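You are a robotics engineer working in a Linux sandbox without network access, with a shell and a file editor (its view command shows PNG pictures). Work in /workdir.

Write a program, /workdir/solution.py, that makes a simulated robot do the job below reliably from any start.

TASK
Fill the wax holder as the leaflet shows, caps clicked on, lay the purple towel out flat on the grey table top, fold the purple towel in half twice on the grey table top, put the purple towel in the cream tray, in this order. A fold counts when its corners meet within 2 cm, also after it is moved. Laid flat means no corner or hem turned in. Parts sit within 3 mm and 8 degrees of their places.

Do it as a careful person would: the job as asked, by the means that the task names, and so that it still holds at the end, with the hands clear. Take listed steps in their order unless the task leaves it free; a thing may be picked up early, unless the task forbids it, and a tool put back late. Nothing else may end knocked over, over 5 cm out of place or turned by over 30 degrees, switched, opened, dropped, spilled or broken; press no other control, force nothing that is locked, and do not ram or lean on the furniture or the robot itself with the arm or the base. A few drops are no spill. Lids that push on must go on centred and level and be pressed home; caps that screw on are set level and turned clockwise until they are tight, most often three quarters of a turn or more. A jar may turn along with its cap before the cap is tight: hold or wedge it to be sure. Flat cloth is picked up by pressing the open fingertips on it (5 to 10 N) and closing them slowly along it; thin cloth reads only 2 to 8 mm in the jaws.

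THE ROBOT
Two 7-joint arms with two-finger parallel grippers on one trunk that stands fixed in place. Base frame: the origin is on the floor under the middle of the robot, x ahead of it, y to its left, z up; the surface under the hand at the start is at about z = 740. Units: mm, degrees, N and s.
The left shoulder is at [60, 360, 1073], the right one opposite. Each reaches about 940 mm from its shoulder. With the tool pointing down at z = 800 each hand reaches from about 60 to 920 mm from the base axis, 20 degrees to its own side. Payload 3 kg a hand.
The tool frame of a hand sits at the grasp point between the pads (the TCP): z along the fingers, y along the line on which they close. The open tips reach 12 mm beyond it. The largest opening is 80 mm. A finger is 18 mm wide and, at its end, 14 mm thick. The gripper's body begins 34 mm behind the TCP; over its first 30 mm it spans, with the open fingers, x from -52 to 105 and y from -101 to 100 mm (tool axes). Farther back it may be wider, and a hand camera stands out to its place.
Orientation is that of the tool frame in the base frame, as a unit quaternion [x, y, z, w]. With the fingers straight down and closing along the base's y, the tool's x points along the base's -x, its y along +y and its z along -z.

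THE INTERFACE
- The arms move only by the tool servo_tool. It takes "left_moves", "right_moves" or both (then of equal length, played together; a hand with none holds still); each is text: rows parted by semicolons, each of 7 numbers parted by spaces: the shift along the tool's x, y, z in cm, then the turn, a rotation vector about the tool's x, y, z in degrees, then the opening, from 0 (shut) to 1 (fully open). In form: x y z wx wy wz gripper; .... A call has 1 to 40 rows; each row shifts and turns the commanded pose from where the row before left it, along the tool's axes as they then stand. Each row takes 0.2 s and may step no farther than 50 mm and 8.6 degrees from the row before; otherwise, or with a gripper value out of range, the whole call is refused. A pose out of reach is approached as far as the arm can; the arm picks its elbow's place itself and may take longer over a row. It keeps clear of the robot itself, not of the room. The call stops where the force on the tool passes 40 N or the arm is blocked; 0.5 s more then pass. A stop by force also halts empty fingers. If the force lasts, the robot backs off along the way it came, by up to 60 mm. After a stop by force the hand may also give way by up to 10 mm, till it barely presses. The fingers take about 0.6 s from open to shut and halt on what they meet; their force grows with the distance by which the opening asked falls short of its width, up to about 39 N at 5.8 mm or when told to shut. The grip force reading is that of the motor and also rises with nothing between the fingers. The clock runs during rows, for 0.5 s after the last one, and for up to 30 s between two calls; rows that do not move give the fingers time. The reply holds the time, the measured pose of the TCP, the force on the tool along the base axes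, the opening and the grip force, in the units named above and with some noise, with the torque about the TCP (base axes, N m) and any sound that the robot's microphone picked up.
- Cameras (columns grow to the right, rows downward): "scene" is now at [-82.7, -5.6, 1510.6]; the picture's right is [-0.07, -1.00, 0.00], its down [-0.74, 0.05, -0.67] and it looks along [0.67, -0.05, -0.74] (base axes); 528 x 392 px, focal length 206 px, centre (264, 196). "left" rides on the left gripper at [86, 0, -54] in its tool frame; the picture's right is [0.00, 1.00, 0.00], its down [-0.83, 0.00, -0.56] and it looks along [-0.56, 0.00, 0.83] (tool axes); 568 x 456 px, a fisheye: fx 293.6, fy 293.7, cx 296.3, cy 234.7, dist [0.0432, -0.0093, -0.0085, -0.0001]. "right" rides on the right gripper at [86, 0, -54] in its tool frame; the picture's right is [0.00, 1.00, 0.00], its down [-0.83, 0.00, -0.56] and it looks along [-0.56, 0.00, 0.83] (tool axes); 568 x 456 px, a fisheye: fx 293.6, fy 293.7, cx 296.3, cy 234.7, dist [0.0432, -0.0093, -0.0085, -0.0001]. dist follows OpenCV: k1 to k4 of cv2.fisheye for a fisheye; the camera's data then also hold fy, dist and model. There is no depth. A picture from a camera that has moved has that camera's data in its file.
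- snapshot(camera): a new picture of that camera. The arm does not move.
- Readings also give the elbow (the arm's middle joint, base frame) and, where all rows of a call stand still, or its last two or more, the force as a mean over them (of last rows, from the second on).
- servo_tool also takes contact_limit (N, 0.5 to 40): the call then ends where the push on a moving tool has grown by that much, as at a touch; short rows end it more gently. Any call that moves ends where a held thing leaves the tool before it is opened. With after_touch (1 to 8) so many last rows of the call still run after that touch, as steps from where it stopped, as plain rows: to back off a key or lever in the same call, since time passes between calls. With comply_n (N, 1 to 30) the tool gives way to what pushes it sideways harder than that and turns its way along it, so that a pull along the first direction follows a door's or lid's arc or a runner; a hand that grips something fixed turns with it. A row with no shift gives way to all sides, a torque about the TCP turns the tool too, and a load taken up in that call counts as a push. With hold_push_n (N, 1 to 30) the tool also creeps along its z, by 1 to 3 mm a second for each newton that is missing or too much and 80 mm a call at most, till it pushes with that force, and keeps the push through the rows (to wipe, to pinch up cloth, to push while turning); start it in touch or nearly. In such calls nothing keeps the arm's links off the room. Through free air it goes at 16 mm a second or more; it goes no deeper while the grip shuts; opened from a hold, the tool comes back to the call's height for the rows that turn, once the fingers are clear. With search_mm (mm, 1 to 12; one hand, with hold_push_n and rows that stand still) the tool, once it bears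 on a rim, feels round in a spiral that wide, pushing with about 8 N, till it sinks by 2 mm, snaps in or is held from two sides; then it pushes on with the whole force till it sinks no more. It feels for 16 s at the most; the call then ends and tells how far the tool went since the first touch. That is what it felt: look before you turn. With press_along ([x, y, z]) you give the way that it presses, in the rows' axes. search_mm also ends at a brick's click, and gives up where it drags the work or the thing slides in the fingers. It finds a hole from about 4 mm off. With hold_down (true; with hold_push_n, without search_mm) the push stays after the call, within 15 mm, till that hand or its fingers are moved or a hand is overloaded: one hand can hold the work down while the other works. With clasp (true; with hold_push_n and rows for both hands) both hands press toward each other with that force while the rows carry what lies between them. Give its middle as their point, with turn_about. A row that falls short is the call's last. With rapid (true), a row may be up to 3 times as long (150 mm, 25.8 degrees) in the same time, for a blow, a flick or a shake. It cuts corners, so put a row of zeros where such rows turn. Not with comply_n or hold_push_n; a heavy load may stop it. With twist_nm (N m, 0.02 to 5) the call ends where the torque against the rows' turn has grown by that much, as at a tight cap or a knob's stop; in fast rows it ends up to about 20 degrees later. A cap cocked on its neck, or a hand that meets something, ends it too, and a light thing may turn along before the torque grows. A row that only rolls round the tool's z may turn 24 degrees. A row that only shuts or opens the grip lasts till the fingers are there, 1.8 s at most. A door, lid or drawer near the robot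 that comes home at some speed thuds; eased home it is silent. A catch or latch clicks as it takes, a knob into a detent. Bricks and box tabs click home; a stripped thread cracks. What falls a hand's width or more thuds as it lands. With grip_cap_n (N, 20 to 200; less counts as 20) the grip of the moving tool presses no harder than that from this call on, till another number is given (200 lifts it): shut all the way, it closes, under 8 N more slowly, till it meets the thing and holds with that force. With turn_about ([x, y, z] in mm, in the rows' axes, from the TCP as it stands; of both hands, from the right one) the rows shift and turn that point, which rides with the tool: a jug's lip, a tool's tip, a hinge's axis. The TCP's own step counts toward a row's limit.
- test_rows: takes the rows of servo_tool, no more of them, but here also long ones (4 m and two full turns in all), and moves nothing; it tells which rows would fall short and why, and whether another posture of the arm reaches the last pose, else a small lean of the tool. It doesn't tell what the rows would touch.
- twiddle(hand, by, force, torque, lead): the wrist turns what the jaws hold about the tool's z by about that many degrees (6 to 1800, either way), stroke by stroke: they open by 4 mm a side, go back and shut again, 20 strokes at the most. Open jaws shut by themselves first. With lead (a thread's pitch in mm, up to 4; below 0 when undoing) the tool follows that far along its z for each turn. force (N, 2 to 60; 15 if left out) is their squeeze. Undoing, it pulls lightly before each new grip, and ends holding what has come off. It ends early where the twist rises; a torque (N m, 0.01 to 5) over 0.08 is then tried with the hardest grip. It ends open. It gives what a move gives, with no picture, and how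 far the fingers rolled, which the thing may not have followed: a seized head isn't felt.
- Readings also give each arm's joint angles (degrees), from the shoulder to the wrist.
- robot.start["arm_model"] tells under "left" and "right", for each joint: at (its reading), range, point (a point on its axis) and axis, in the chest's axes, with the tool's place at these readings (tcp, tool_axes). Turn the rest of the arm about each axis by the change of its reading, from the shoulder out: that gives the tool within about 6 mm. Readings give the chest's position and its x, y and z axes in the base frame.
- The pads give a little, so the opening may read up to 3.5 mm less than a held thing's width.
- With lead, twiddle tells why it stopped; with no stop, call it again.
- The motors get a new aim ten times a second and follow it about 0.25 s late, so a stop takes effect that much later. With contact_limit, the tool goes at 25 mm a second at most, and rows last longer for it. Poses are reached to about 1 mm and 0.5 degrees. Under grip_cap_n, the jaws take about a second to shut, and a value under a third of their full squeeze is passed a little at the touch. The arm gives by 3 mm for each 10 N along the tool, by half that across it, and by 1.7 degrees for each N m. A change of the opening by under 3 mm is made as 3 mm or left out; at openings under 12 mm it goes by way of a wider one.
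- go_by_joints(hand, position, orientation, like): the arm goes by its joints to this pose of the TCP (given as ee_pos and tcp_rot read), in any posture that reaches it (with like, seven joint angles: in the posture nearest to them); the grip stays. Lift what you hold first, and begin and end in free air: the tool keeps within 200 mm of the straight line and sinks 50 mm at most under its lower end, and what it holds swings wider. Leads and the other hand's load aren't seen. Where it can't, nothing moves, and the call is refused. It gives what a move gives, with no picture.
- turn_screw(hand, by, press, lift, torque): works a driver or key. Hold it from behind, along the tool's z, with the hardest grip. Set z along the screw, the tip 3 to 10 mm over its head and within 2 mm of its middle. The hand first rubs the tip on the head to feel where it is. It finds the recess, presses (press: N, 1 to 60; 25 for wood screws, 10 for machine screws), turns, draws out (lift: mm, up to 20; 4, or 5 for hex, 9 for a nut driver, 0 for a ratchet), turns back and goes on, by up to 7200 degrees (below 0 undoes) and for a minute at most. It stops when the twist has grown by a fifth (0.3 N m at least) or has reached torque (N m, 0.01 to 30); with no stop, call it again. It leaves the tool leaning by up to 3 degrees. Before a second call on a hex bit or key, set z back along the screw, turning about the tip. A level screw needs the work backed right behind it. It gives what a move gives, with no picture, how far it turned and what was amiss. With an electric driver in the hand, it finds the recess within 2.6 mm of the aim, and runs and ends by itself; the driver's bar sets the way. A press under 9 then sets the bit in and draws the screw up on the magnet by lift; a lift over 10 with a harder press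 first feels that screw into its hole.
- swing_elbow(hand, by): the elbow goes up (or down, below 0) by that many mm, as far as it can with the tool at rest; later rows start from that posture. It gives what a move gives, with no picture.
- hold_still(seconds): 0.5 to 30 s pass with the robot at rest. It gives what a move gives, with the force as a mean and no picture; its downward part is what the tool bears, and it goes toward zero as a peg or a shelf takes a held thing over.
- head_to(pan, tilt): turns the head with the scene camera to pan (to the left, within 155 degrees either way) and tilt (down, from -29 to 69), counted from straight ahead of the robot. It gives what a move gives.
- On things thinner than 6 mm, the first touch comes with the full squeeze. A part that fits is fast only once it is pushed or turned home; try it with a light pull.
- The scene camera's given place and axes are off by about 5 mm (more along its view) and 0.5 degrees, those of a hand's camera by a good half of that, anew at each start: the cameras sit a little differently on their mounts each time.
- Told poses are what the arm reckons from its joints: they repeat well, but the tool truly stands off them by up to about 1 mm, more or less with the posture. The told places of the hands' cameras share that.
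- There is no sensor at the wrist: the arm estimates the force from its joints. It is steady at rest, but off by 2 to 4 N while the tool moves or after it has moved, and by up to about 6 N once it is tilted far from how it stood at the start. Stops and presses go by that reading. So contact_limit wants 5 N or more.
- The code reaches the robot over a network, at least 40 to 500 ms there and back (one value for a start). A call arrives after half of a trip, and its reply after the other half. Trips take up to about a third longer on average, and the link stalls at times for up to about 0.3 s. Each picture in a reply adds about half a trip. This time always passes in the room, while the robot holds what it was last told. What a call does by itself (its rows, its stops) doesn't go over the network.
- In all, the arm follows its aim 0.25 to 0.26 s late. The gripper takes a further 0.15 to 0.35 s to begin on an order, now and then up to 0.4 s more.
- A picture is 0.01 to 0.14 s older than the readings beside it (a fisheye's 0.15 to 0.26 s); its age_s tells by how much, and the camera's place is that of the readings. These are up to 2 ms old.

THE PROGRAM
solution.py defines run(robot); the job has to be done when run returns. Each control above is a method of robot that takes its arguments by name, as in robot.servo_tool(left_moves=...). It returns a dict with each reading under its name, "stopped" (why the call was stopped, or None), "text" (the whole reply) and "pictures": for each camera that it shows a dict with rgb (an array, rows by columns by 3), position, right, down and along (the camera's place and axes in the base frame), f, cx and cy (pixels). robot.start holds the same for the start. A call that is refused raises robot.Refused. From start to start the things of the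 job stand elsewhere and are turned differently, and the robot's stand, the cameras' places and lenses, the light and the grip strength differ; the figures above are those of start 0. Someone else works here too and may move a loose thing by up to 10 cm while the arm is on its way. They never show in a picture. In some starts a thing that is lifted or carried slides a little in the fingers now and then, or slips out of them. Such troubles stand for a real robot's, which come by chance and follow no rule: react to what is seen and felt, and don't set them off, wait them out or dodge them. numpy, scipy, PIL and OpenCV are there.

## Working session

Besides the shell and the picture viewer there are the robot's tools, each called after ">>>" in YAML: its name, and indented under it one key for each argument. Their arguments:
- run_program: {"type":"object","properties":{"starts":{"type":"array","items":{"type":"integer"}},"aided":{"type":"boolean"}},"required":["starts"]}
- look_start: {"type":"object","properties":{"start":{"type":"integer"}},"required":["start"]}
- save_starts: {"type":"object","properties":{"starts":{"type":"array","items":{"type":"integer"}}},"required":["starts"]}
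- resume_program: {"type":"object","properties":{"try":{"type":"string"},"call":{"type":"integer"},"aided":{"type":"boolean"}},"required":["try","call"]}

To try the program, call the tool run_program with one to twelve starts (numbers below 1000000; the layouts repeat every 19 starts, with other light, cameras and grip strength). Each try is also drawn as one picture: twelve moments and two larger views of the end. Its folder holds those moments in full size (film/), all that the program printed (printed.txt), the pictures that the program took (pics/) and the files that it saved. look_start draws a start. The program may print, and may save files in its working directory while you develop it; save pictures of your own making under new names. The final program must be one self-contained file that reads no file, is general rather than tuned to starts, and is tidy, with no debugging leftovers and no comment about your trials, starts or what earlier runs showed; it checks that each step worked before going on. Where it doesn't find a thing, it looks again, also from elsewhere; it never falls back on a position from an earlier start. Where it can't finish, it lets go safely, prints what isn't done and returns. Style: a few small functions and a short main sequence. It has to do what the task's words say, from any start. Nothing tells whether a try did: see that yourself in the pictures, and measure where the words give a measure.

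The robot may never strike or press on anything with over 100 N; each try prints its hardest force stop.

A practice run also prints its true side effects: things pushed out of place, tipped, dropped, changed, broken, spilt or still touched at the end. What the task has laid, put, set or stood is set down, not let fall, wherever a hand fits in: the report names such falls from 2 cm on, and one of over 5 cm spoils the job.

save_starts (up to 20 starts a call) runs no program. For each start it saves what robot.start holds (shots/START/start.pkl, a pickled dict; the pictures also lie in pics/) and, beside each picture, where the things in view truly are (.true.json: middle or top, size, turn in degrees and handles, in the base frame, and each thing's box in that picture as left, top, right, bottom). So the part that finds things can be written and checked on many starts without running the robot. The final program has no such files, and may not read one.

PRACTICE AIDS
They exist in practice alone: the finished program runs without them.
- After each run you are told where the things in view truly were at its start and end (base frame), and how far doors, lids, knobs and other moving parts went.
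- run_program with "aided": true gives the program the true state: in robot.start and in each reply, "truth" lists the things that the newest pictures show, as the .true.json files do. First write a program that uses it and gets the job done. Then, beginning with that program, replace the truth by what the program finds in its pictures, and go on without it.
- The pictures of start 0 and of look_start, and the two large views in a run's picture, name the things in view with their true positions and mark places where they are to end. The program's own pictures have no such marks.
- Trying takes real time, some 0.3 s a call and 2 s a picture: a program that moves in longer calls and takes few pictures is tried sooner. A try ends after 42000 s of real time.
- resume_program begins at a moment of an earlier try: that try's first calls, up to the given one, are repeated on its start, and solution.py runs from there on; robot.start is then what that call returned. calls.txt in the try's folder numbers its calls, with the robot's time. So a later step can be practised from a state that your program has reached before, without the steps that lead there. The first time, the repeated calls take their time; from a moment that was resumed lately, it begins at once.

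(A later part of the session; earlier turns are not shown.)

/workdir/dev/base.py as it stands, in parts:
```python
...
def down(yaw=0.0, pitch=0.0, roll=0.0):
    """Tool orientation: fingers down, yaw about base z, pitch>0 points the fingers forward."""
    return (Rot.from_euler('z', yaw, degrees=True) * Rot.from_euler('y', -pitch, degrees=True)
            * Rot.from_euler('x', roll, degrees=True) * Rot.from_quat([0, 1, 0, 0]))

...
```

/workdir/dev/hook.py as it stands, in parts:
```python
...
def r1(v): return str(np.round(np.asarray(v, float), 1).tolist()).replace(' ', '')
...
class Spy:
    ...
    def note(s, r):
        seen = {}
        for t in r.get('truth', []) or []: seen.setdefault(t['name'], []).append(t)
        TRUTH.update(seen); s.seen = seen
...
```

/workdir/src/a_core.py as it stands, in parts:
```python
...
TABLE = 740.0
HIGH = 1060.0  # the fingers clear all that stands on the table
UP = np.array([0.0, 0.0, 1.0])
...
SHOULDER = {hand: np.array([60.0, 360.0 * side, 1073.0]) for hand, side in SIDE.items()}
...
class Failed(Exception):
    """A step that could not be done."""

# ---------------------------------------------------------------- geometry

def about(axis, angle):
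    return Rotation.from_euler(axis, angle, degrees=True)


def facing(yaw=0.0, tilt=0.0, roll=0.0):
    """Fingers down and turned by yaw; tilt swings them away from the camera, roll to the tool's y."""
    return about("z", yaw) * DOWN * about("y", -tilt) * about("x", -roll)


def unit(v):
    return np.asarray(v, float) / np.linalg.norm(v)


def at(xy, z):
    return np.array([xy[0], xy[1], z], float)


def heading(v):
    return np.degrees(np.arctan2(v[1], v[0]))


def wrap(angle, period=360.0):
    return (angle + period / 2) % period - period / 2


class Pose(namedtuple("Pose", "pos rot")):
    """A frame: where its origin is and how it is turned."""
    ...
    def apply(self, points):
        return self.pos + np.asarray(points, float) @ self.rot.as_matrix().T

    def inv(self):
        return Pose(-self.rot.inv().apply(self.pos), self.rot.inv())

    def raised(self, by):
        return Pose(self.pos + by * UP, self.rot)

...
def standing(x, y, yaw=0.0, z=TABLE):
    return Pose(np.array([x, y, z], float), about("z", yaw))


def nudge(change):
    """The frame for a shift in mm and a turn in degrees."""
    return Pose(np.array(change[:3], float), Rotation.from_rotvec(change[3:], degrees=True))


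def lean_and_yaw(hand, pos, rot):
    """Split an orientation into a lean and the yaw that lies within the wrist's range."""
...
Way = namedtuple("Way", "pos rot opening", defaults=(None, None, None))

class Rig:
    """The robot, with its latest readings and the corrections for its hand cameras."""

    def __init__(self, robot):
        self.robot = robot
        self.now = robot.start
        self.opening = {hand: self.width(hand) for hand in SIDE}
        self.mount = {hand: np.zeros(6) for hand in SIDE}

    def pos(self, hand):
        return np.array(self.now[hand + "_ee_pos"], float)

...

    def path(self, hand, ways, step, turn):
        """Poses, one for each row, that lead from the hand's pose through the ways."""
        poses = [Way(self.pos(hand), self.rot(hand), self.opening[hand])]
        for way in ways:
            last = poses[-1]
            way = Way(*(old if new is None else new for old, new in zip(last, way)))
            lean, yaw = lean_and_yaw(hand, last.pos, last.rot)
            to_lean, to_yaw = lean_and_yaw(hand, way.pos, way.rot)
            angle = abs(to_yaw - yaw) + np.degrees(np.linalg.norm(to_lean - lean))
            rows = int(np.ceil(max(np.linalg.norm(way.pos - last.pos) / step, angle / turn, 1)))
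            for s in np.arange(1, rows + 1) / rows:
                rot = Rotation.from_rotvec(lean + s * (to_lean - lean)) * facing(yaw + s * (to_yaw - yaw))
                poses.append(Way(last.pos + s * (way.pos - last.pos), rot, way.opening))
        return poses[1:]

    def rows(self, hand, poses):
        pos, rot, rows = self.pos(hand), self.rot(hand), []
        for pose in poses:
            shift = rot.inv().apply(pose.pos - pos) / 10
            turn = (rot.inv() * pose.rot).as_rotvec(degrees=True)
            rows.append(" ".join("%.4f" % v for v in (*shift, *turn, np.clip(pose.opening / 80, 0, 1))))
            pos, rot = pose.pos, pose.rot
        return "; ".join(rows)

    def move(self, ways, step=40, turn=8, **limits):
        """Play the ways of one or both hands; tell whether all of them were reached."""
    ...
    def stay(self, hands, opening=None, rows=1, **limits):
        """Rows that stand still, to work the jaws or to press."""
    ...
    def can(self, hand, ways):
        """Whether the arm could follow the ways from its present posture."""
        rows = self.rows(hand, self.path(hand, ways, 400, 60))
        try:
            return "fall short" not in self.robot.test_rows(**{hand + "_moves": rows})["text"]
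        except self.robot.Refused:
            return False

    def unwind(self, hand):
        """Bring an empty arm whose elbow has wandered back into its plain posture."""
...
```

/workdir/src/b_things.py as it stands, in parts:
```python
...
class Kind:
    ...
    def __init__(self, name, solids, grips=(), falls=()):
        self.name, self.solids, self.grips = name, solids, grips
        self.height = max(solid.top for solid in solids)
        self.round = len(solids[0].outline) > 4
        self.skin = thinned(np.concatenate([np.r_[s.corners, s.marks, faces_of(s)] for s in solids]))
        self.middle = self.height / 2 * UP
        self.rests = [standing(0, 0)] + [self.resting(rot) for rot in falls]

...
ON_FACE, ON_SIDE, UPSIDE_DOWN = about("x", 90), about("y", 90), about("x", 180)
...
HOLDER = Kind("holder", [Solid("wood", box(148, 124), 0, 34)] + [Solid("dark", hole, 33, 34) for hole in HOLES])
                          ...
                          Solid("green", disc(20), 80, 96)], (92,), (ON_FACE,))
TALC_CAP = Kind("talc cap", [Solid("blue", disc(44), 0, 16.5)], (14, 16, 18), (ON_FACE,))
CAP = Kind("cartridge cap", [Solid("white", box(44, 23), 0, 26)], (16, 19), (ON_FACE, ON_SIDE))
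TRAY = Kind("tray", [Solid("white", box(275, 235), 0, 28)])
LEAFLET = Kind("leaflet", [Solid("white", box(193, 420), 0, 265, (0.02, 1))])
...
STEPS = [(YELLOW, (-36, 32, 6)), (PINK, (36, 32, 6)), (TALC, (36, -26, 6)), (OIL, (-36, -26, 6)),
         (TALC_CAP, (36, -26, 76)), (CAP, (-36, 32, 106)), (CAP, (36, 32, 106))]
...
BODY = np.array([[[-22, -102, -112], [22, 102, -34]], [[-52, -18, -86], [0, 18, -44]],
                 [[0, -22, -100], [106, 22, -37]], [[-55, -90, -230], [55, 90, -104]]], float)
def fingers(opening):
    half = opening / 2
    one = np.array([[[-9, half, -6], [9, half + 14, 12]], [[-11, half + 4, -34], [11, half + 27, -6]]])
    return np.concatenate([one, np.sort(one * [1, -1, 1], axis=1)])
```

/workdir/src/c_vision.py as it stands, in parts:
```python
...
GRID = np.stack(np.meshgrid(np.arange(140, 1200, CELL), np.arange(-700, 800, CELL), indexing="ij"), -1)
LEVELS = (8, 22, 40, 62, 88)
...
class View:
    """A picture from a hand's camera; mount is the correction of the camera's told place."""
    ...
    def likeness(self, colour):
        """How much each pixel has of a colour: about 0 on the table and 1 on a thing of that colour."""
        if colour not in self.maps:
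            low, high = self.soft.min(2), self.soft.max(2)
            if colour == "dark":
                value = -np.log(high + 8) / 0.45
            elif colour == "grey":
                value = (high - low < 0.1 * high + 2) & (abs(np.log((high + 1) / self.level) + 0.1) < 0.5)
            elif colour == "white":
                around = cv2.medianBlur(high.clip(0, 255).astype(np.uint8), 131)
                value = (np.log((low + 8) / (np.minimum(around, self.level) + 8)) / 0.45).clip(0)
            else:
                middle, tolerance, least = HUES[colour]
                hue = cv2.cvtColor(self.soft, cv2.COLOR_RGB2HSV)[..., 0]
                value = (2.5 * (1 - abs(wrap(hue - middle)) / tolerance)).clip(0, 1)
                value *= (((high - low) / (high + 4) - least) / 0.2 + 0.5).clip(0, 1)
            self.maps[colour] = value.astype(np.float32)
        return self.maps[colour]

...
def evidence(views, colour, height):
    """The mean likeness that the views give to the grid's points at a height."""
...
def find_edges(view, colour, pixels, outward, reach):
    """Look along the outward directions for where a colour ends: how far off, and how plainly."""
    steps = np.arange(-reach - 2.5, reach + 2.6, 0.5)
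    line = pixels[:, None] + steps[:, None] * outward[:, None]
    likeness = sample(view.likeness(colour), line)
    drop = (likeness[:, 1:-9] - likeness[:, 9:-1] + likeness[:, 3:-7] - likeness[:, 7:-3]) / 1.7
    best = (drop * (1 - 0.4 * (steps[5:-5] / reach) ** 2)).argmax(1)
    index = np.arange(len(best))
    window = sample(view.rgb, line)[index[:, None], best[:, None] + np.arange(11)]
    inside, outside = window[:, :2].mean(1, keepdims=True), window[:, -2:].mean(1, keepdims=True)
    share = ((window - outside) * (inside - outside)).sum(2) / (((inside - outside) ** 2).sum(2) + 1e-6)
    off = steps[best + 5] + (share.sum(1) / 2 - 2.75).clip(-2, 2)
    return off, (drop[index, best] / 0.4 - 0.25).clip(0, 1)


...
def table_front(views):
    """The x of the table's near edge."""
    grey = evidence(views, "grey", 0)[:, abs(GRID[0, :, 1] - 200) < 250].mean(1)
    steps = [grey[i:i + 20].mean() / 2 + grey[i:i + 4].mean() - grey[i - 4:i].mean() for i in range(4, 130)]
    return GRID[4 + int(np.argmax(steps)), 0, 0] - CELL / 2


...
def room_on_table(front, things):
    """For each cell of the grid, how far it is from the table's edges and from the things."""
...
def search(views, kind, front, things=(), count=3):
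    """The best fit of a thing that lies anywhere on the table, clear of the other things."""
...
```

View /workdir/dev/a.png

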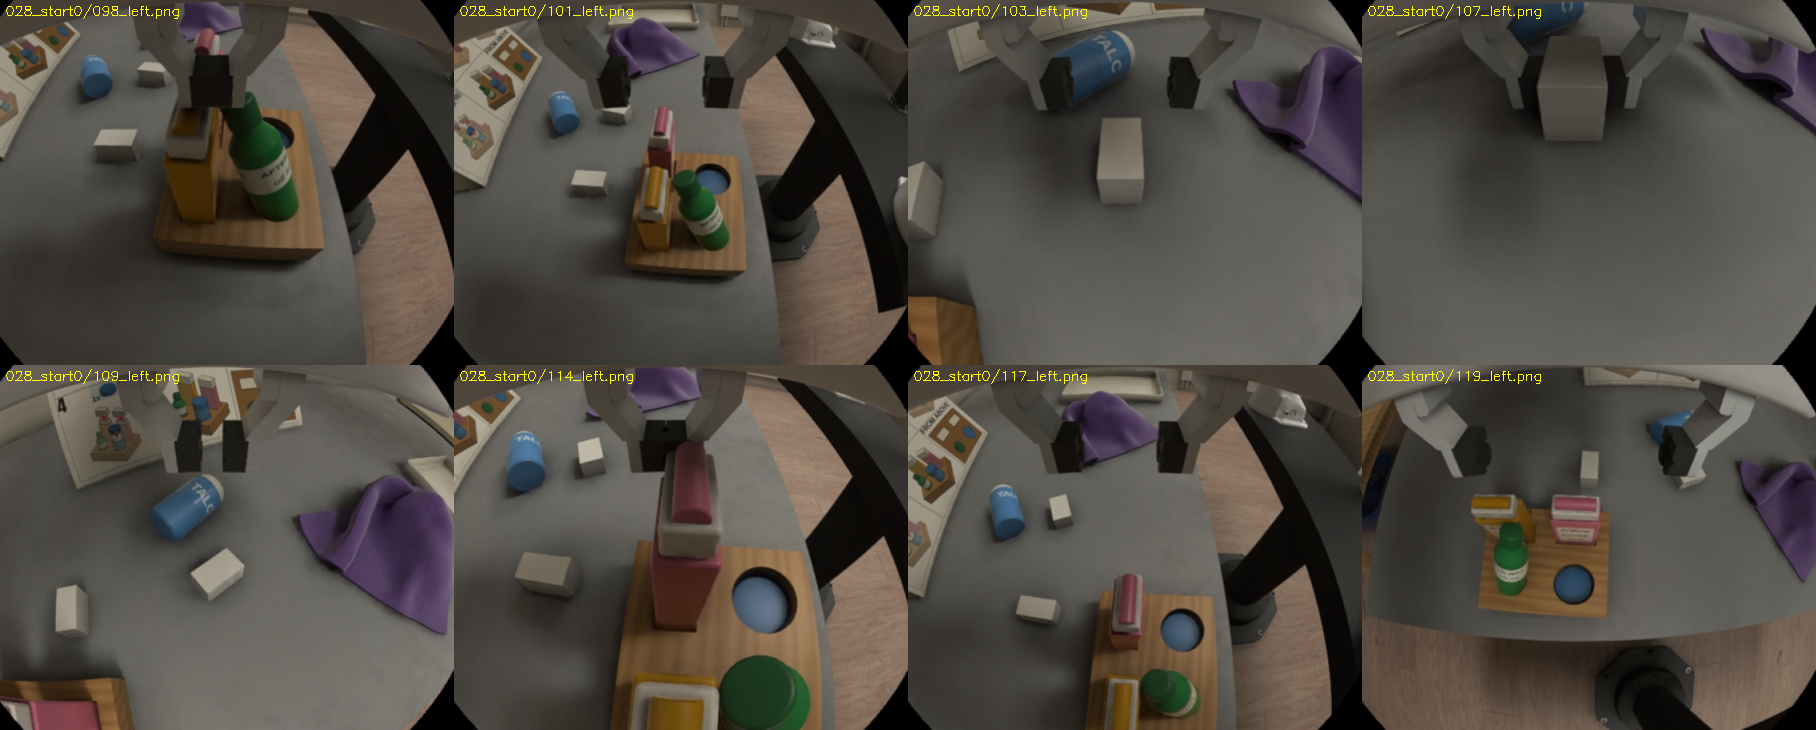

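```bash
cd /workdir && cat > src/d_plan.py <<'E'


# ---------------------------------------------------------------- planning for the left hand

Grip = namedtuple("Grip", "cost tool width side")


def corners_of(boxes):
    return np.array([corner for low, high in boxes for corner in product(*zip(low, high))])


def gap(boxes, points):
    """The least distance from the boxes to the points."""
    points = points[(points ** 2).sum(1) < 260 ** 2]
    outside = np.maximum(boxes[:, None, 0] - points, points - boxes[:, None, 1]).clip(0)
    return np.sqrt((outside ** 2).sum(-1).min(initial=1e4))


def strain(tool):
    """How awkward a pose of the tool is for the arm; infinite where it is out of reach."""
    axis, offset = tool.rot.apply(UP), tool.pos - SHOULDER["left"]
    out = unit(offset * [1, 1, 0])
    wrist = offset - 207 * axis - 88 * unit(np.cross(axis, np.cross(UP, out)))
    roll = lean_and_yaw("left", *tool)[1] - heading(out) + 45
    cramped = max(0, 250 - wrist @ out)
    if cramped > 80 or np.linalg.norm(wrist) > 716 or abs(roll) > 158:
        return np.inf
    stretched = max(0, np.linalg.norm(wrist) - 680)
    return stretched + cramped / 2 + max(0, abs(roll) + cramped - 120) / 2 + abs(roll) / 50


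def hand_cost(tool, opening, obstacles):
    """The cost of a pose of the hand among obstacles; infinite where it can't be there."""
    cost = strain(tool)
    if np.isinf(cost) or tool.apply(corners_of(fingers(opening)))[:, 2].min() < TABLE + 1:
        return np.inf
    room = min(tool.apply(corners_of(BODY))[:, 2].min() - TABLE,
               gap(np.concatenate([BODY, fingers(opening)]), tool.inv().apply(obstacles)))
    return np.inf if room < 3 else cost + 60 * np.exp(-room / 8)


def ranked(options):
    return sorted((option for option in options if np.isfinite(option[0])), key=lambda option: option[0])


def grips(kind, pose, obstacles):
    """For each way to hold a part, the easiest pose of the tool that takes it where it is."""
    for side, height, tilt in product((0,) if kind.round else (0, 90), kind.grips, range(-65, 66, 5)):
        outline = [solid for solid in kind.solids if solid.foot < height - 8][-1].outline
        width, options = np.ptp(outline[:, int(side == 0)]), []
        for spin in kind.spins:
            tool = pose * Pose(height * UP, facing(side + spin, tilt))
            if abs(tool.rot.apply([0, 1, 0])[2]) > 0.05 or tool.tilt() < 124:
                continue
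            lift = max(0, TABLE + 2.5 - tool.apply(corners_of(fingers(width)))[:, 2].min(),
                       TABLE + 5 - tool.apply(corners_of(BODY))[:, 2].min())
            tool = tool.raised(lift)
            if lift < (5 if pose.tilt() < 45 else 9) and gap(BODY, (tool.inv() * pose).apply(kind.skin)) > 2.5:
                cost = hand_cost(tool, width + 14, obstacles) + abs(tilt) + height / 2 + 2 * lift
                options.append(Grip(cost, tool, width, side))
        yield from ranked(options)[:1]


def seatings(kind, held, width, seat, obstacles):
    """Poses of the tool that put a held part on its seat, the easiest first."""
    tools = [seat * standing(0, 0, spin, 0) * held.inv() for spin in kind.spins]
    return ranked((hand_cost(tool, width + 8, obstacles), tool) for tool in tools)


def set_downs(kind, held, width, rests, spots, obstacles):
    """Poses of the tool that set a held part on the table; from a slight lean it settles by itself."""
    options = []
    for rest in rests:
        turns = [rest.rot * about("z", spin) * held.rot.inv() for spin in kind.spins]
        level = min(turns, key=lambda rot: abs(rot.apply([0, 1, 0])[2]) + rot.apply(UP)[2])
        if abs(level.apply([0, 1, 0])[2]) > 0.15:
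            continue
        tilt = np.degrees(np.arctan2(-level.apply([1, 0, 0])[2], -level.apply(UP)[2]))
        for spot, yaw, lean in product(spots, range(0, 360, 45), (0, 7, 14) if kind.height < 30 else (0,)):
            tool = Pose(0 * UP, facing(yaw, tilt - lean * np.sign(tilt)))
            points = (tool * held).apply(kind.skin)
            tool = Pose(at(spot - points.mean(0)[:2], TABLE - points[:, 2].min()), tool.rot)
            options.append((hand_cost(tool, width + 20, obstacles) + lean + abs(tilt) / 2, tool))
    return ranked(options)


def eased(tool):
    """The pose shifted toward or away from the shoulder, to where the arm turns the hand freely."""
    out = (tool.pos - SHOULDER["left"]) * [1, 1, 0]
    reach = np.linalg.norm(out)
    return Pose(tool.pos + out * (np.clip(reach, 400, 620) / reach - 1), tool.rot)


def route(start, end, boxes, obstacles):
    """Ways from one pose to another: up, across above all parts and clear of the obstacles, and down."""
    stops = [start, eased(start), eased(end), end]
    poses = [Pose(way.pos, way.rot) for way in path("left", Way(*start), [Way(*stop) for stop in stops], 25, 12)]
    hang = min(pose.rot.apply(corners_of(boxes))[:, 2].min() for pose in poses)
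    for height in np.arange(max(ABOVE_PARTS - hang, start.pos[2], end.pos[2]), 1250, 15):
        if all(gap(boxes, Pose(at(pose.pos, height), pose.rot).inv().apply(obstacles)) > 10 for pose in poses):
            break
    return [Way(at(stop.pos, height), stop.rot) for stop in stops] + [Way(*end)]
E
python3 - <<'E'
p='/workdir/src/a_core.py'; s=open(p).read()
a=s.index('    def path(self'); b=s.index('    def rows(self')
s=s[:a]+'''    def tool(self, hand):
        return Pose(self.pos(hand), self.rot(hand))

    def heard(self, sound):
        return any(line.startswith("heard") and sound in line for line in self.now["text"].splitlines())

    def look(self, hand):
        self.now = self.robot.hold_still(seconds=0.5)
        picture = self.robot.snapshot(camera=hand)["pictures"][hand]
        return View(picture, self.tool(hand), self.width(hand), self.mount[hand])

    def path(self, hand, ways, step, turn):
        return path(hand, Way(*self.tool(hand), self.opening[hand]), ways, step, turn)

'''+s[b:]
s=s.replace('''

class Rig:''','''

def path(hand, start, ways, step, turn):
    """Poses, one for each row, that lead from the start through the ways."""
    poses = [start]
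    for way in ways:
        last = poses[-1]
        way = Way(*(old if new is None else new for old, new in zip(last, way)))
        lean, yaw = lean_and_yaw(hand, last.pos, last.rot)
        to_lean, to_yaw = lean_and_yaw(hand, way.pos, way.rot)
        angle = abs(to_yaw - yaw) + np.degrees(np.linalg.norm(to_lean - lean))
        rows = int(np.ceil(max(np.linalg.norm(way.pos - last.pos) / step, angle / turn, 1)))
        for s in np.arange(1, rows + 1) / rows:
            rot = Rotation.from_rotvec(lean + s * (to_lean - lean)) * facing(yaw + s * (to_yaw - yaw))
            poses.append(Way(last.pos + s * (way.pos - last.pos), rot, way.opening))
    return poses[1:]


class Rig:''')
s=s.replace("HIGH = 1060.0  # the fingers clear all that stands on the table","ABOVE_PARTS = 884.0\nHIGH = 1060.0  # the fingers clear all that stands on the table")
s=s.replace('''

# ---------------------------------------------------------------- geometry''','''

class Surprise(Exception):
    """Something is not as it was last seen; a fresh look may put it right."""


# ---------------------------------------------------------------- geometry''')
s=s.replace("rows = self.rows(hand, self.path(hand, ways, 400, 60))","rows = self.rows(hand, self.path(hand, ways, 400, 90))")
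open(p,'w').write(s)
p='/workdir/src/b_things.py'; s=open(p).read()
s=s.replace("        self.skin = thinned","        self.spins = range(0, 360, 15 if self.round else 180)\n        self.skin = thinned")
s=s.replace("(14, 16, 18), (ON_FACE,)","(14,), (ON_FACE,)")
open(p,'w').write(s)
p='/workdir/src/c_vision.py'; s=open(p).read()
s=s.replace('''            if colour == "dark":
                value = -np.log(high + 8) / 0.45''','''            if colour in ("dark", "shaded"):
                value = -np.log(high + 8) / 0.45''')
s=s.replace('''    best = (drop *''','''    drop = abs(drop) if colour == "shaded" else drop
    best = (drop *''')
open(p,'w').write(s)
E
cat > src/e_holder.py <<'E'


# ---------------------------------------------------------------- the holder

# Where the left hand looks over the table from: x, y, yaw and tilt.
STATIONS = [(540, 330, 0, -15), (720, 380, 0, -10), (680, 200, -90, -15), (700, 300, -170, -20),
            (560, 520, -90, -15), (500, 120, -30, -15), (640, -20, -30, -10), (800, 150, -20, 0)]
Hold = namedtuple("Hold", "part pose width side first_seen")


class Part:
    def __init__(self, kind, seat):
        self.kind, self.seat = kind, standing(seat[0], seat[1], 0, seat[2])
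        self.pose, self.placed = None, False


class Bench:
    """What is known of the things on the table and of the part in the left hand."""

    def __init__(self, rig):
        self.rig = rig
        self.parts = [Part(*step) for step in STEPS]
        self.front = self.holder = self.leaflet = self.hold = None
        self.cloth = np.zeros((0, 3))

    def things(self, without=()):
        found = [(HOLDER, self.holder), (LEAFLET, self.leaflet)]
        for part in self.parts:
            pose = self.holder * part.seat if part.placed else part.pose
            found.append((part.kind, None if part in without else pose))
        return [(kind, pose) for kind, pose in found if pose is not None and kind not in without]

    def in_view(self, without=()):
        """The things that may hide something in a picture, the held part too."""
        held = [(self.hold.part.kind, self.rig.tool("left") * self.hold.pose)] if self.hold else []
        return self.things(without) + held

    def obstacles(self, without=()):
        return np.concatenate([self.cloth] + [pose.apply(kind.skin) for kind, pose in self.things(without)])

    def base_of(self, part):
        """The part that a cap goes on."""
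        return next((other for other in self.parts[:self.parts.index(part)]
                     if np.allclose(other.seat.pos[:2], part.seat.pos[:2])), None)

    def route(self, start, end, load=None):
        """The ways for the hand, with a load given as points in the tool frame."""
        boxes = [*BODY, *fingers(80)] + ([] if load is None else [[load.min(0), load.max(0)]])
        return route(start, end, np.array(boxes), self.obstacles())

    def route_to(self, end):
        load = self.hold.pose.apply(self.hold.part.kind.skin) if self.hold else None
        return self.route(self.rig.tool("left"), end, load)

    def follow(self, ways, **limits):
        arrived = self.rig.move({"left": ways}, **{"step": 30, **limits})
        self.check_hold()
        if not arrived:
            raise Surprise("the hand did not arrive")

    def check_hold(self):
        if self.hold and self.rig.width("left") < self.hold.width - 6:
            self.hold = None
            self.rig.now = self.rig.robot.hold_still(seconds=3)
            raise Surprise("the part slipped out")

    def look_from(self, x, y, yaw, tilt, height=HIGH):
        ways = self.route_to(Pose(np.array([x, y, height], float), facing(yaw, tilt)))[:-1]
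        if not self.hold:
            ways[-1] = ways[-1]._replace(opening=80)
        self.rig.move({"left": ways})
        self.check_hold()
        return self.rig.look("left")


def survey(bench, calibrate=False):
    """Find all things afresh, from more places if one of them is missing."""
    if not bench.hold:
        bench.rig.unwind("left")
    for stations in (STATIONS[:4], STATIONS, STATIONS[3:]):
        views = [bench.look_from(*station) for station in stations]
        missing = find_fixtures(bench, views) or calibrate and calibrate_left(bench, views)
        missing = missing or find_parts(bench, views)
        if not missing:
            return
    raise Failed("the %s can't be found" % missing)


def find_fixtures(bench, views):
    """Find the table's edge, the towel, the leaflet and the holder; name what is missing."""
    bench.front = bench.front or table_front(views)
    bench.cloth = np.concatenate([
        np.insert(GRID[::3, ::3][evidence(views, "purple", height)[::3, ::3] > 0.6], 2, TABLE + height, axis=1)
        for height in LEVELS[:4]])
    leaflet, holder = search(views, LEAFLET, bench.front, count=5), search(views, HOLDER, bench.front)
    if leaflet.score > 0.25:
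        bench.leaflet = leaflet.pose
    if holder.score > 0.35:
        bench.holder = holder.pose
    return "holder" if holder.score <= 0.35 else "leaflet" if bench.leaflet is None else None


def calibrate_left(bench, views):
    """Learn how the camera sits on the hand from far and near views of the holder."""
    x, y = max(bench.holder.pos[0], 400), bench.holder.pos[1]
    views = views + [bench.look_from(x, y, yaw, 0, ABOVE_PARTS) for yaw in (-120, -10)]
    for _ in range(3):
        found = fit(views, HOLDER, bench.holder, calibrate=True)
        bench.holder = found.pose
    if found.score < 0.6:
        bench.rig.mount["left"][:] = 0
        return "holder"


def find_parts(bench, views):
    """Find the loose parts; name one that is missing."""
    loose = [part for part in bench.parts if not part.placed and not (bench.hold and bench.hold.part is part)]
    for part in loose:
        part.pose = None
    for part in loose:
        found = search(views, part.kind, bench.front, bench.things())
        if found.score > (0.55 if part.kind.height < 30 else 0.4):
            part.pose = found.pose
    return next((part.kind.name for part in loose if part.pose is None), None)


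def free_spots(bench, part):
    """A few roomy places on the table within easy reach."""
    room = room_on_table(bench.front, bench.things([part]))
    room = np.minimum(room, np.linalg.norm(GRID[:, :, None] - bench.cloth[None, None, ::8, :2], axis=3)
                      .min(2, initial=200))
    worth = room.clip(max=110) - np.linalg.norm(GRID - [600, 320], axis=2).clip(150) / 3
    peaks = np.argwhere((worth == ndimage.maximum_filter(worth + 1e-6 * room, 15) - 1e-6 * room) & (room > 45))
    return [GRID[tuple(peak)] for peak in sorted(peaks, key=lambda peak: -worth[tuple(peak)])[:3]]


def placings(bench, part, held, width, side, spots):
    """Where the tool can leave a held part: on its seat or, dearer, on the table for a better grip."""
    kind, others = part.kind, bench.obstacles([part, bench.base_of(part)])
    seats = [] if side else seatings(kind, held, width, bench.holder * part.seat, others)
    rests = kind.rests[:1] if held.tilt() > 100 else kind.rests[1:-1]
    tables = set_downs(kind, held, width, rests, spots, bench.obstacles([part]))
    return [(cost, tool, True) for cost, tool in seats[:3]] + [(cost + 110, tool, False) for cost, tool in tables[:2]]


def choose_grip(bench, part):
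    """The easiest grip with which the arm can also go on to put the part down."""
    rig, spots, plans = bench.rig, free_spots(bench, part), []
    for grip in grips(part.kind, part.pose, bench.obstacles([part])):
        options = placings(bench, part, grip.tool.inv() * part.pose, grip.width, grip.side, spots[:1] if
                           part.pose.tilt() < 45 else spots)
        plans += [(grip.cost + cost, grip, tool) for cost, tool, _ in options]
    for _, grip, tool in ranked(plans)[:40]:
        load = (grip.tool.inv() * part.pose).apply(part.kind.skin)
        if rig.can("left", bench.route_to(grip.tool) + bench.route(grip.tool, tool, load)):
            return grip
    raise Failed("the %s can't be reached" % part.kind.name)


def held_pose(view, kind, pose):
    """A gripped part's pose in the tool frame, as the hand's camera sees it."""
    kind = CAP_IN_HAND if kind is CAP else kind
    found = fit([view], kind, view.tool * pose, slack=[4, 1, 4, 0.3, 4, 0.3], frame=view.tool,
                reaches=(20, 10, 4, 2))
    return view.tool.inv() * found.pose


def pick_up(bench, part):
    rig, kind = bench.rig, part.kind
    rig.unwind("left")
    grip = choose_grip(bench, part)
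    top = part.pose.apply(kind.skin)[:, 2].max()
    ways = bench.route_to(grip.tool.raised(top + 30 - grip.tool.pos[2]))
    ways[1] = ways[1]._replace(opening=grip.width + 14)
    bench.follow(ways)
    found = fit([rig.look("left")], kind, part.pose, bench.things([part]), slack=[5, 5, 0, 0, 0, 5 * (
        not kind.round or part.pose.tilt() > 45)])
    if found.score < 0.3 or np.linalg.norm(found.pose.pos - part.pose.pos) > 8:
        raise Surprise("the %s is not where it was" % kind.name)
    aim = found.pose * part.pose.inv() * grip.tool
    bench.follow([Way(at(aim.pos, rig.pos("left")[2]), aim.rot), Way(aim.pos)], contact_limit=8)
    rig.stay(["left"], 0)
    if abs(rig.width("left") - grip.width) > 4:
        rig.stay(["left"], grip.width + 14)
        raise Surprise("the %s is not in the jaws" % kind.name)
    view = rig.look("left")
    off = aim.inv() * view.tool
    held = (aim * nudge(np.r_[off.pos, off.rot.as_rotvec(degrees=True)] * [1, 0, 1, 0, 1, 0])).inv() * found.pose
    bench.hold, part.pose = Hold(part, held, grip.width, grip.side, held_pose(view, kind, held)), None


def note_sliding(bench, view):
    """Follow a part that has slid in the fingers."""
    hold = bench.hold
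    seen = held_pose(view, hold.part.kind, hold.first_seen)
    ends = [0 * UP, hold.part.kind.height * UP]
    if np.linalg.norm(seen.apply(ends) - hold.first_seen.apply(ends), axis=1).max() > 2:
        bench.hold = hold._replace(pose=seen * hold.first_seen.inv() * hold.pose, first_seen=seen)


def let_go(bench, room):
    rig = bench.rig
    rig.stay(["left"], bench.hold.width + room)
    bench.hold = None
    bench.follow([Way(rig.pos("left") + 30 * UP)], step=8)
    bench.follow([Way(at(rig.pos("left"), max(rig.pos("left")[2], ABOVE_PARTS + 25)))])


def set_on_table(bench, tool):
    bench.follow(bench.route_to(tool.raised(25)))
    bench.rig.move({"left": [Way(*tool.raised(-5))]}, step=3, contact_limit=6)
    let_go(bench, 20)


def seen_seat(bench, part, view):
    """Where the part is to go, from a close view of the holder and, for a cap, of the part below it."""
    found = fit([view], HOLDER, bench.holder, bench.in_view([HOLDER]), slack=[5, 5, 0, 0, 0, 3])
    if found.score < 0.4 or np.linalg.norm(found.pose.pos - bench.holder.pos) > 10:
        raise Surprise("the holder is not where it was")
    bench.holder, base = found.pose, bench.base_of(part)
    if not base:
        return bench.holder * part.seat
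    below = fit([view], base.kind, bench.holder * base.seat, bench.in_view([base]),
                slack=[0.3, 0.3, 0, 0, 0, 0.5], reaches=(4, 2))
    return below.pose * base.seat.inv() * part.seat


def aim_at(seat, hold, tool):
    """The pose of the tool, turned as little as may be, that puts the held part on the seat."""
    spin = heading((seat.inv() * tool * hold.pose).rot.apply([1, 0, 0]))
    return seat * standing(0, 0, spin if hold.part.kind.round else spin - wrap(spin, 180), 0) * hold.pose.inv()


def lower_in(bench, part, tool):
    """Lower the held part onto its seat, trying a little aside where it meets a rim."""
    rig, base = bench.rig, bench.base_of(part)
    rim = (base.seat.pos[2] + base.kind.height if base else HOLDER.height) - part.seat.pos[2]
    for aside in ((0, 0), (0, 0), (1.6, 0), (-1.6, 0), (0, 1.6), (0, -1.6), (3.2, 0), (-3.2, 0)):
        bench.follow([Way(*tool.raised(rim + 6))], step=15)
        tool = aim_at(seen_seat(bench, part, rig.look("left")), bench.hold, tool)
        aim = Pose(tool.pos + about("z", heading(tool.rot.apply([1, 0, 0]))).apply([*aside, 0]), tool.rot)
        bench.follow([Way(*aim.raised(rim + 4))])
        rig.move({"left": [Way(*aim.raised(-2))]}, step=3, contact_limit=9)
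        bench.check_hold()
        if rig.pos("left")[2] < tool.pos[2] + (rim - 4 if base else 8):
            return tool
        bench.follow([Way(rig.pos("left") + 6 * UP)])
    bench.follow([Way(*tool.raised(rim + 40))])
    raise Surprise("the %s does not go in" % part.kind.name)


def press(rig, force, opening):
    """Press straight down; tell whether a cap snapped home."""
    snapped = rig.heard("snap")
    rig.stay(["left"], opening, rows=8, hold_push_n=force, press_along=rig.rot("left").inv().apply(-UP).tolist())
    return snapped or rig.heard("snap")


def press_cap_home(bench, part, tool):
    """Press a cap that sits loose with the shut fingertips."""
    rig, top = bench.rig, (bench.holder * part.seat).apply(part.kind.height * UP)
    tips = Pose(top - 12 * tool.rot.apply(UP), tool.rot)
    bench.follow([Way(opening=0), Way(at(tips.pos, rig.pos("left")[2]), tips.rot)])
    rig.move({"left": [Way(*tips.raised(-3))]}, step=3, contact_limit=6)
    snapped = press(rig, 30, 0)
    bench.follow([Way(at(rig.pos("left"), ABOVE_PARTS + 25))])
    return snapped


def sits_right(bench, part):
    """Whether a look shows the part on its seat."""
    seat = bench.holder * part.seat
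    kind = CAP_IN_HAND if part.kind is CAP else part.kind
    found = fit([bench.rig.look("left")], kind, seat, bench.things([part]), slack=[1, 1, 2, 1, 1, 1])
    off = seat.inv() * found.pose
    return found.seen < 15 or found.score > 0.3 and np.linalg.norm(off.apply(kind.middle) - kind.middle) < 4


def put_down(bench):
    """Put the held part on its seat or, where this grip does not allow that, on the table."""
    rig, (part, held, width, side, _) = bench.rig, bench.hold
    options = ranked(placings(bench, part, held, width, side, free_spots(bench, part)))
    tool, seated = next(((tool, seated) for _, tool, seated in options if rig.can("left", bench.route_to(tool))),
                        (None, False))
    if tool is None:
        raise Failed("there is no place for the %s" % part.kind.name)
    bench.follow(bench.route_to(tool)[:-1])
    view = rig.look("left")
    note_sliding(bench, view)
    if not seated:
        set_on_table(bench, tool * held * bench.hold.pose.inv())
        return survey(bench)
    tool = lower_in(bench, part, aim_at(seen_seat(bench, part, view), bench.hold, tool))
    snapped = press(rig, 26, 0) if bench.base_of(part) else True
    let_go(bench, 8)
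    if not (snapped or press_cap_home(bench, part, tool)) or not sits_right(bench, part):
        raise Surprise("the %s does not sit right" % part.kind.name)
    part.placed = True


def fill_holder(bench):
    survey(bench, calibrate=True)
    for part in bench.parts:
        lost = False
        for _ in range(10):
            try:
                if lost:
                    lost = survey(bench)
                if not bench.hold:
                    pick_up(bench, part)
                put_down(bench)
            except Surprise as surprise:
                print("looking again:", surprise)
                lost = True
            if part.placed:
                break
        else:
            raise Failed("the %s is not in its place" % part.kind.name)
E
sed -i 's/^TRAY = Kind/CAP_IN_HAND = Kind("cartridge cap", [Solid("shaded", box(44, 23), 0, 26)])\nTRAY = Kind/' src/b_things.py
cat > dev/run1.py <<'E'
def trace(name, show=lambda a, r: ''):
    f = globals()[name]
    def g(*a, **k):
        t0 = time.time()
        try: r = f(*a, **k)
        except Exception as e: LOG('%s RAISED %r' % (name, e)); raise
        LOG('%s %.1fs %s' % (name, time.time() - t0, show(a, r))); return r
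    globals()[name] = g
SPY = []
def LOG(s): SPY[0].log.write('   # ' + s + '\n'); SPY[0].log.flush()
def ps(p): return 'None' if p is None else '%s y%.0f t%.0f' % (r1(p.pos), heading(p.rot.apply([1, 0, 0])), p.tilt())
_fit = fit
def fit(views, kind, pose, *a, **k):
    r = _fit(views, kind, pose, *a, **k)
    if len(views) == 1 or k.get('calibrate'): LOG('fit %s -> %s d%s sc %.2f n%d' % (kind.name, ps(r.pose), r1(r.pose.pos - pose.pos), r.score, r.seen))
    return r
trace('search', lambda a, r: '%s %s sc %.2f' % (a[1].name, ps(r.pose), r.score))
trace('choose_grip', lambda a, r: '%s c%.0f %s side %d' % (a[1].kind.name, r.cost, ps(r.tool), r.side))
trace('pick_up'); trace('put_down'); trace('lower_in'); trace('sits_right', lambda a, r: r); trace('press', lambda a, r: r)
_ns = note_sliding
def note_sliding(bench, view):
    h = bench.hold; _ns(bench, view)
    if bench.hold is not h: d = bench.hold.pose.pos - h.pose.pos; print('SLID', h.part.kind.name, r1(d), r1((bench.hold.pose.rot * h.pose.rot.inv()).as_rotvec(degrees=True))); LOG('SLID')
_look = Rig.look
def look(self, hand):
    v = _look(self, hand); SPY[0].k = getattr(SPY[0], 'k', 0) + 1
    pickle.dump((hand, v.lens, SPY[0].truth, v.tool.pos, v.tool.rot.as_quat(), self.width(hand), self.mount[hand].copy()), open('d%03d.pkl' % SPY[0].k, 'wb')); LOG('look d%03d' % SPY[0].k)
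    return v
Rig.look = look
E
cat > dev/main1.py <<'E'
def run(robot):
    SPY.append(Spy(robot)); rig = Rig(SPY[0]); t0 = time.time()
    rig.move({'right': [Way(np.array([500., -480, HIGH]))]})
    bench = Bench(rig)
    try: fill_holder(bench)
    except Failed as e: print('FAILED', e)
    print('placed', sum(p.placed for p in bench.parts), 'real %.0f' % (time.time() - t0))
E
sed -i "s/        seen = {}$/        seen = {}; s.truth = r.get('truth') or []/" dev/hook.py
cat > dev/b.sh <<'E'
cd /workdir; cat src/a_core.py src/b_things.py src/c_vision.py src/d_plan.py src/e_*.py src/f_*.py dev/hook.py dev/truthy.py dev/run1.py "$@" 2>/dev/null > solution.py; python3 -c "import solution"
E
sh dev/b.sh dev/main1.py
```

```text
(no output)
```

>>> run_program:
  starts: [100]
  aided: true

```text
start 100: the program crashed; ended at 5 s after 4 calls; force stops 0; side effects: none; picture: runs/032_start100/film.png
truly, at the start (base frame, mm): wooden holder middle [491.0, 291.0, 757.0], turned -64.0 degrees; yellow wax cartridge middle [608.0, 157.0, 800.0], turned -6.0 degrees; pink wax cartridge middle [742.0, 61.0, 800.0], turned -97.0 degrees; green oil bottle middle [549.0, 69.0, 788.0], turned 17.0 degrees; blue talc shaker middle [415.0, 141.0, 780.0], turned -137.0 degrees; cartridge cap middle [674.0, 78.0, 753.0], turned -85.0 degrees; cartridge cap middle [629.0, 361.0, 753.0], turned 85.0 degrees; talc cap middle [809.0, 328.0, 748.0], turned -159.0 degrees; purple towel middle [550.0, -185.0, 767.0], its own corners [[502.0, -264.0, 743.0], [585.0, -186.0, 743.0], [636.0, -62.0, 755.0], [418.0, -161.0, 745.0]], 26% lying open; grey table top top [710.0, -150.0, 740.0], turned -90.0 degrees; cream tray inside top [515.0, -485.0, 744.0], turned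 -90.0 degrees; waxing leaflet middle [907.0, -22.0, 873.0], turned -90.0 degrees
truly, at the end (base frame, mm): wooden holder middle [491.0, 291.0, 757.0], turned -64.0 degrees; yellow wax cartridge middle [608.0, 157.0, 800.0], turned -6.0 degrees; pink wax cartridge middle [742.0, 61.0, 800.0], turned -97.0 degrees; green oil bottle middle [549.0, 69.0, 788.0], turned 17.0 degrees; blue talc shaker middle [415.0, 141.0, 780.0], turned -137.0 degrees; cartridge cap middle [674.0, 78.0, 753.0], turned -85.0 degrees; cartridge cap middle [629.0, 361.0, 753.0], turned 85.0 degrees; talc cap middle [809.0, 328.0, 748.0], turned -159.0 degrees; purple towel middle [550.0, -185.0, 767.0], its own corners [[502.0, -264.0, 743.0], [585.0, -186.0, 743.0], [636.0, -62.0, 755.0], [418.0, -161.0, 745.0]], 26% lying open; grey table top top [710.0, -150.0, 740.0], turned -90.0 degrees; cream tray inside top [515.0, -485.0, 744.0], turned -90.0 degrees; cream tray middle [515.0, -485.0, 754.0], turned -90.0 degrees
Traceback (most recent call last):
  File "solution.py", line 1052, in run
    try: fill_holder(bench)
         ~~~~~~~~~~~^^^^^^^
  File "solution.py", line 951, in fill_holder
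    survey(bench, calibrate=True)
    ~~~~~~^^^^^^^^^^^^^^^^^^^^^^^
  File "solution.py", line 730, in survey
    views = [bench.look_from(*station) for station in stations]
             ~~~~~~~~~~~~~~~^^^^^^^^^^
  File "solution.py", line 722, in look_from
    return self.rig.look("left")
           ~~~~~~~~~~~~~^^^^^^^^
  File "solution.py", line 1044, in look
    v = _look(self, hand); SPY[0].k = getattr(SPY[0], 'k', 0) + 1
                                      ~~~~~~~~~~~~~~~~~~~~~~~~^~~
TypeError: unsupported operand type(s) for +: 'function' and 'int'
```

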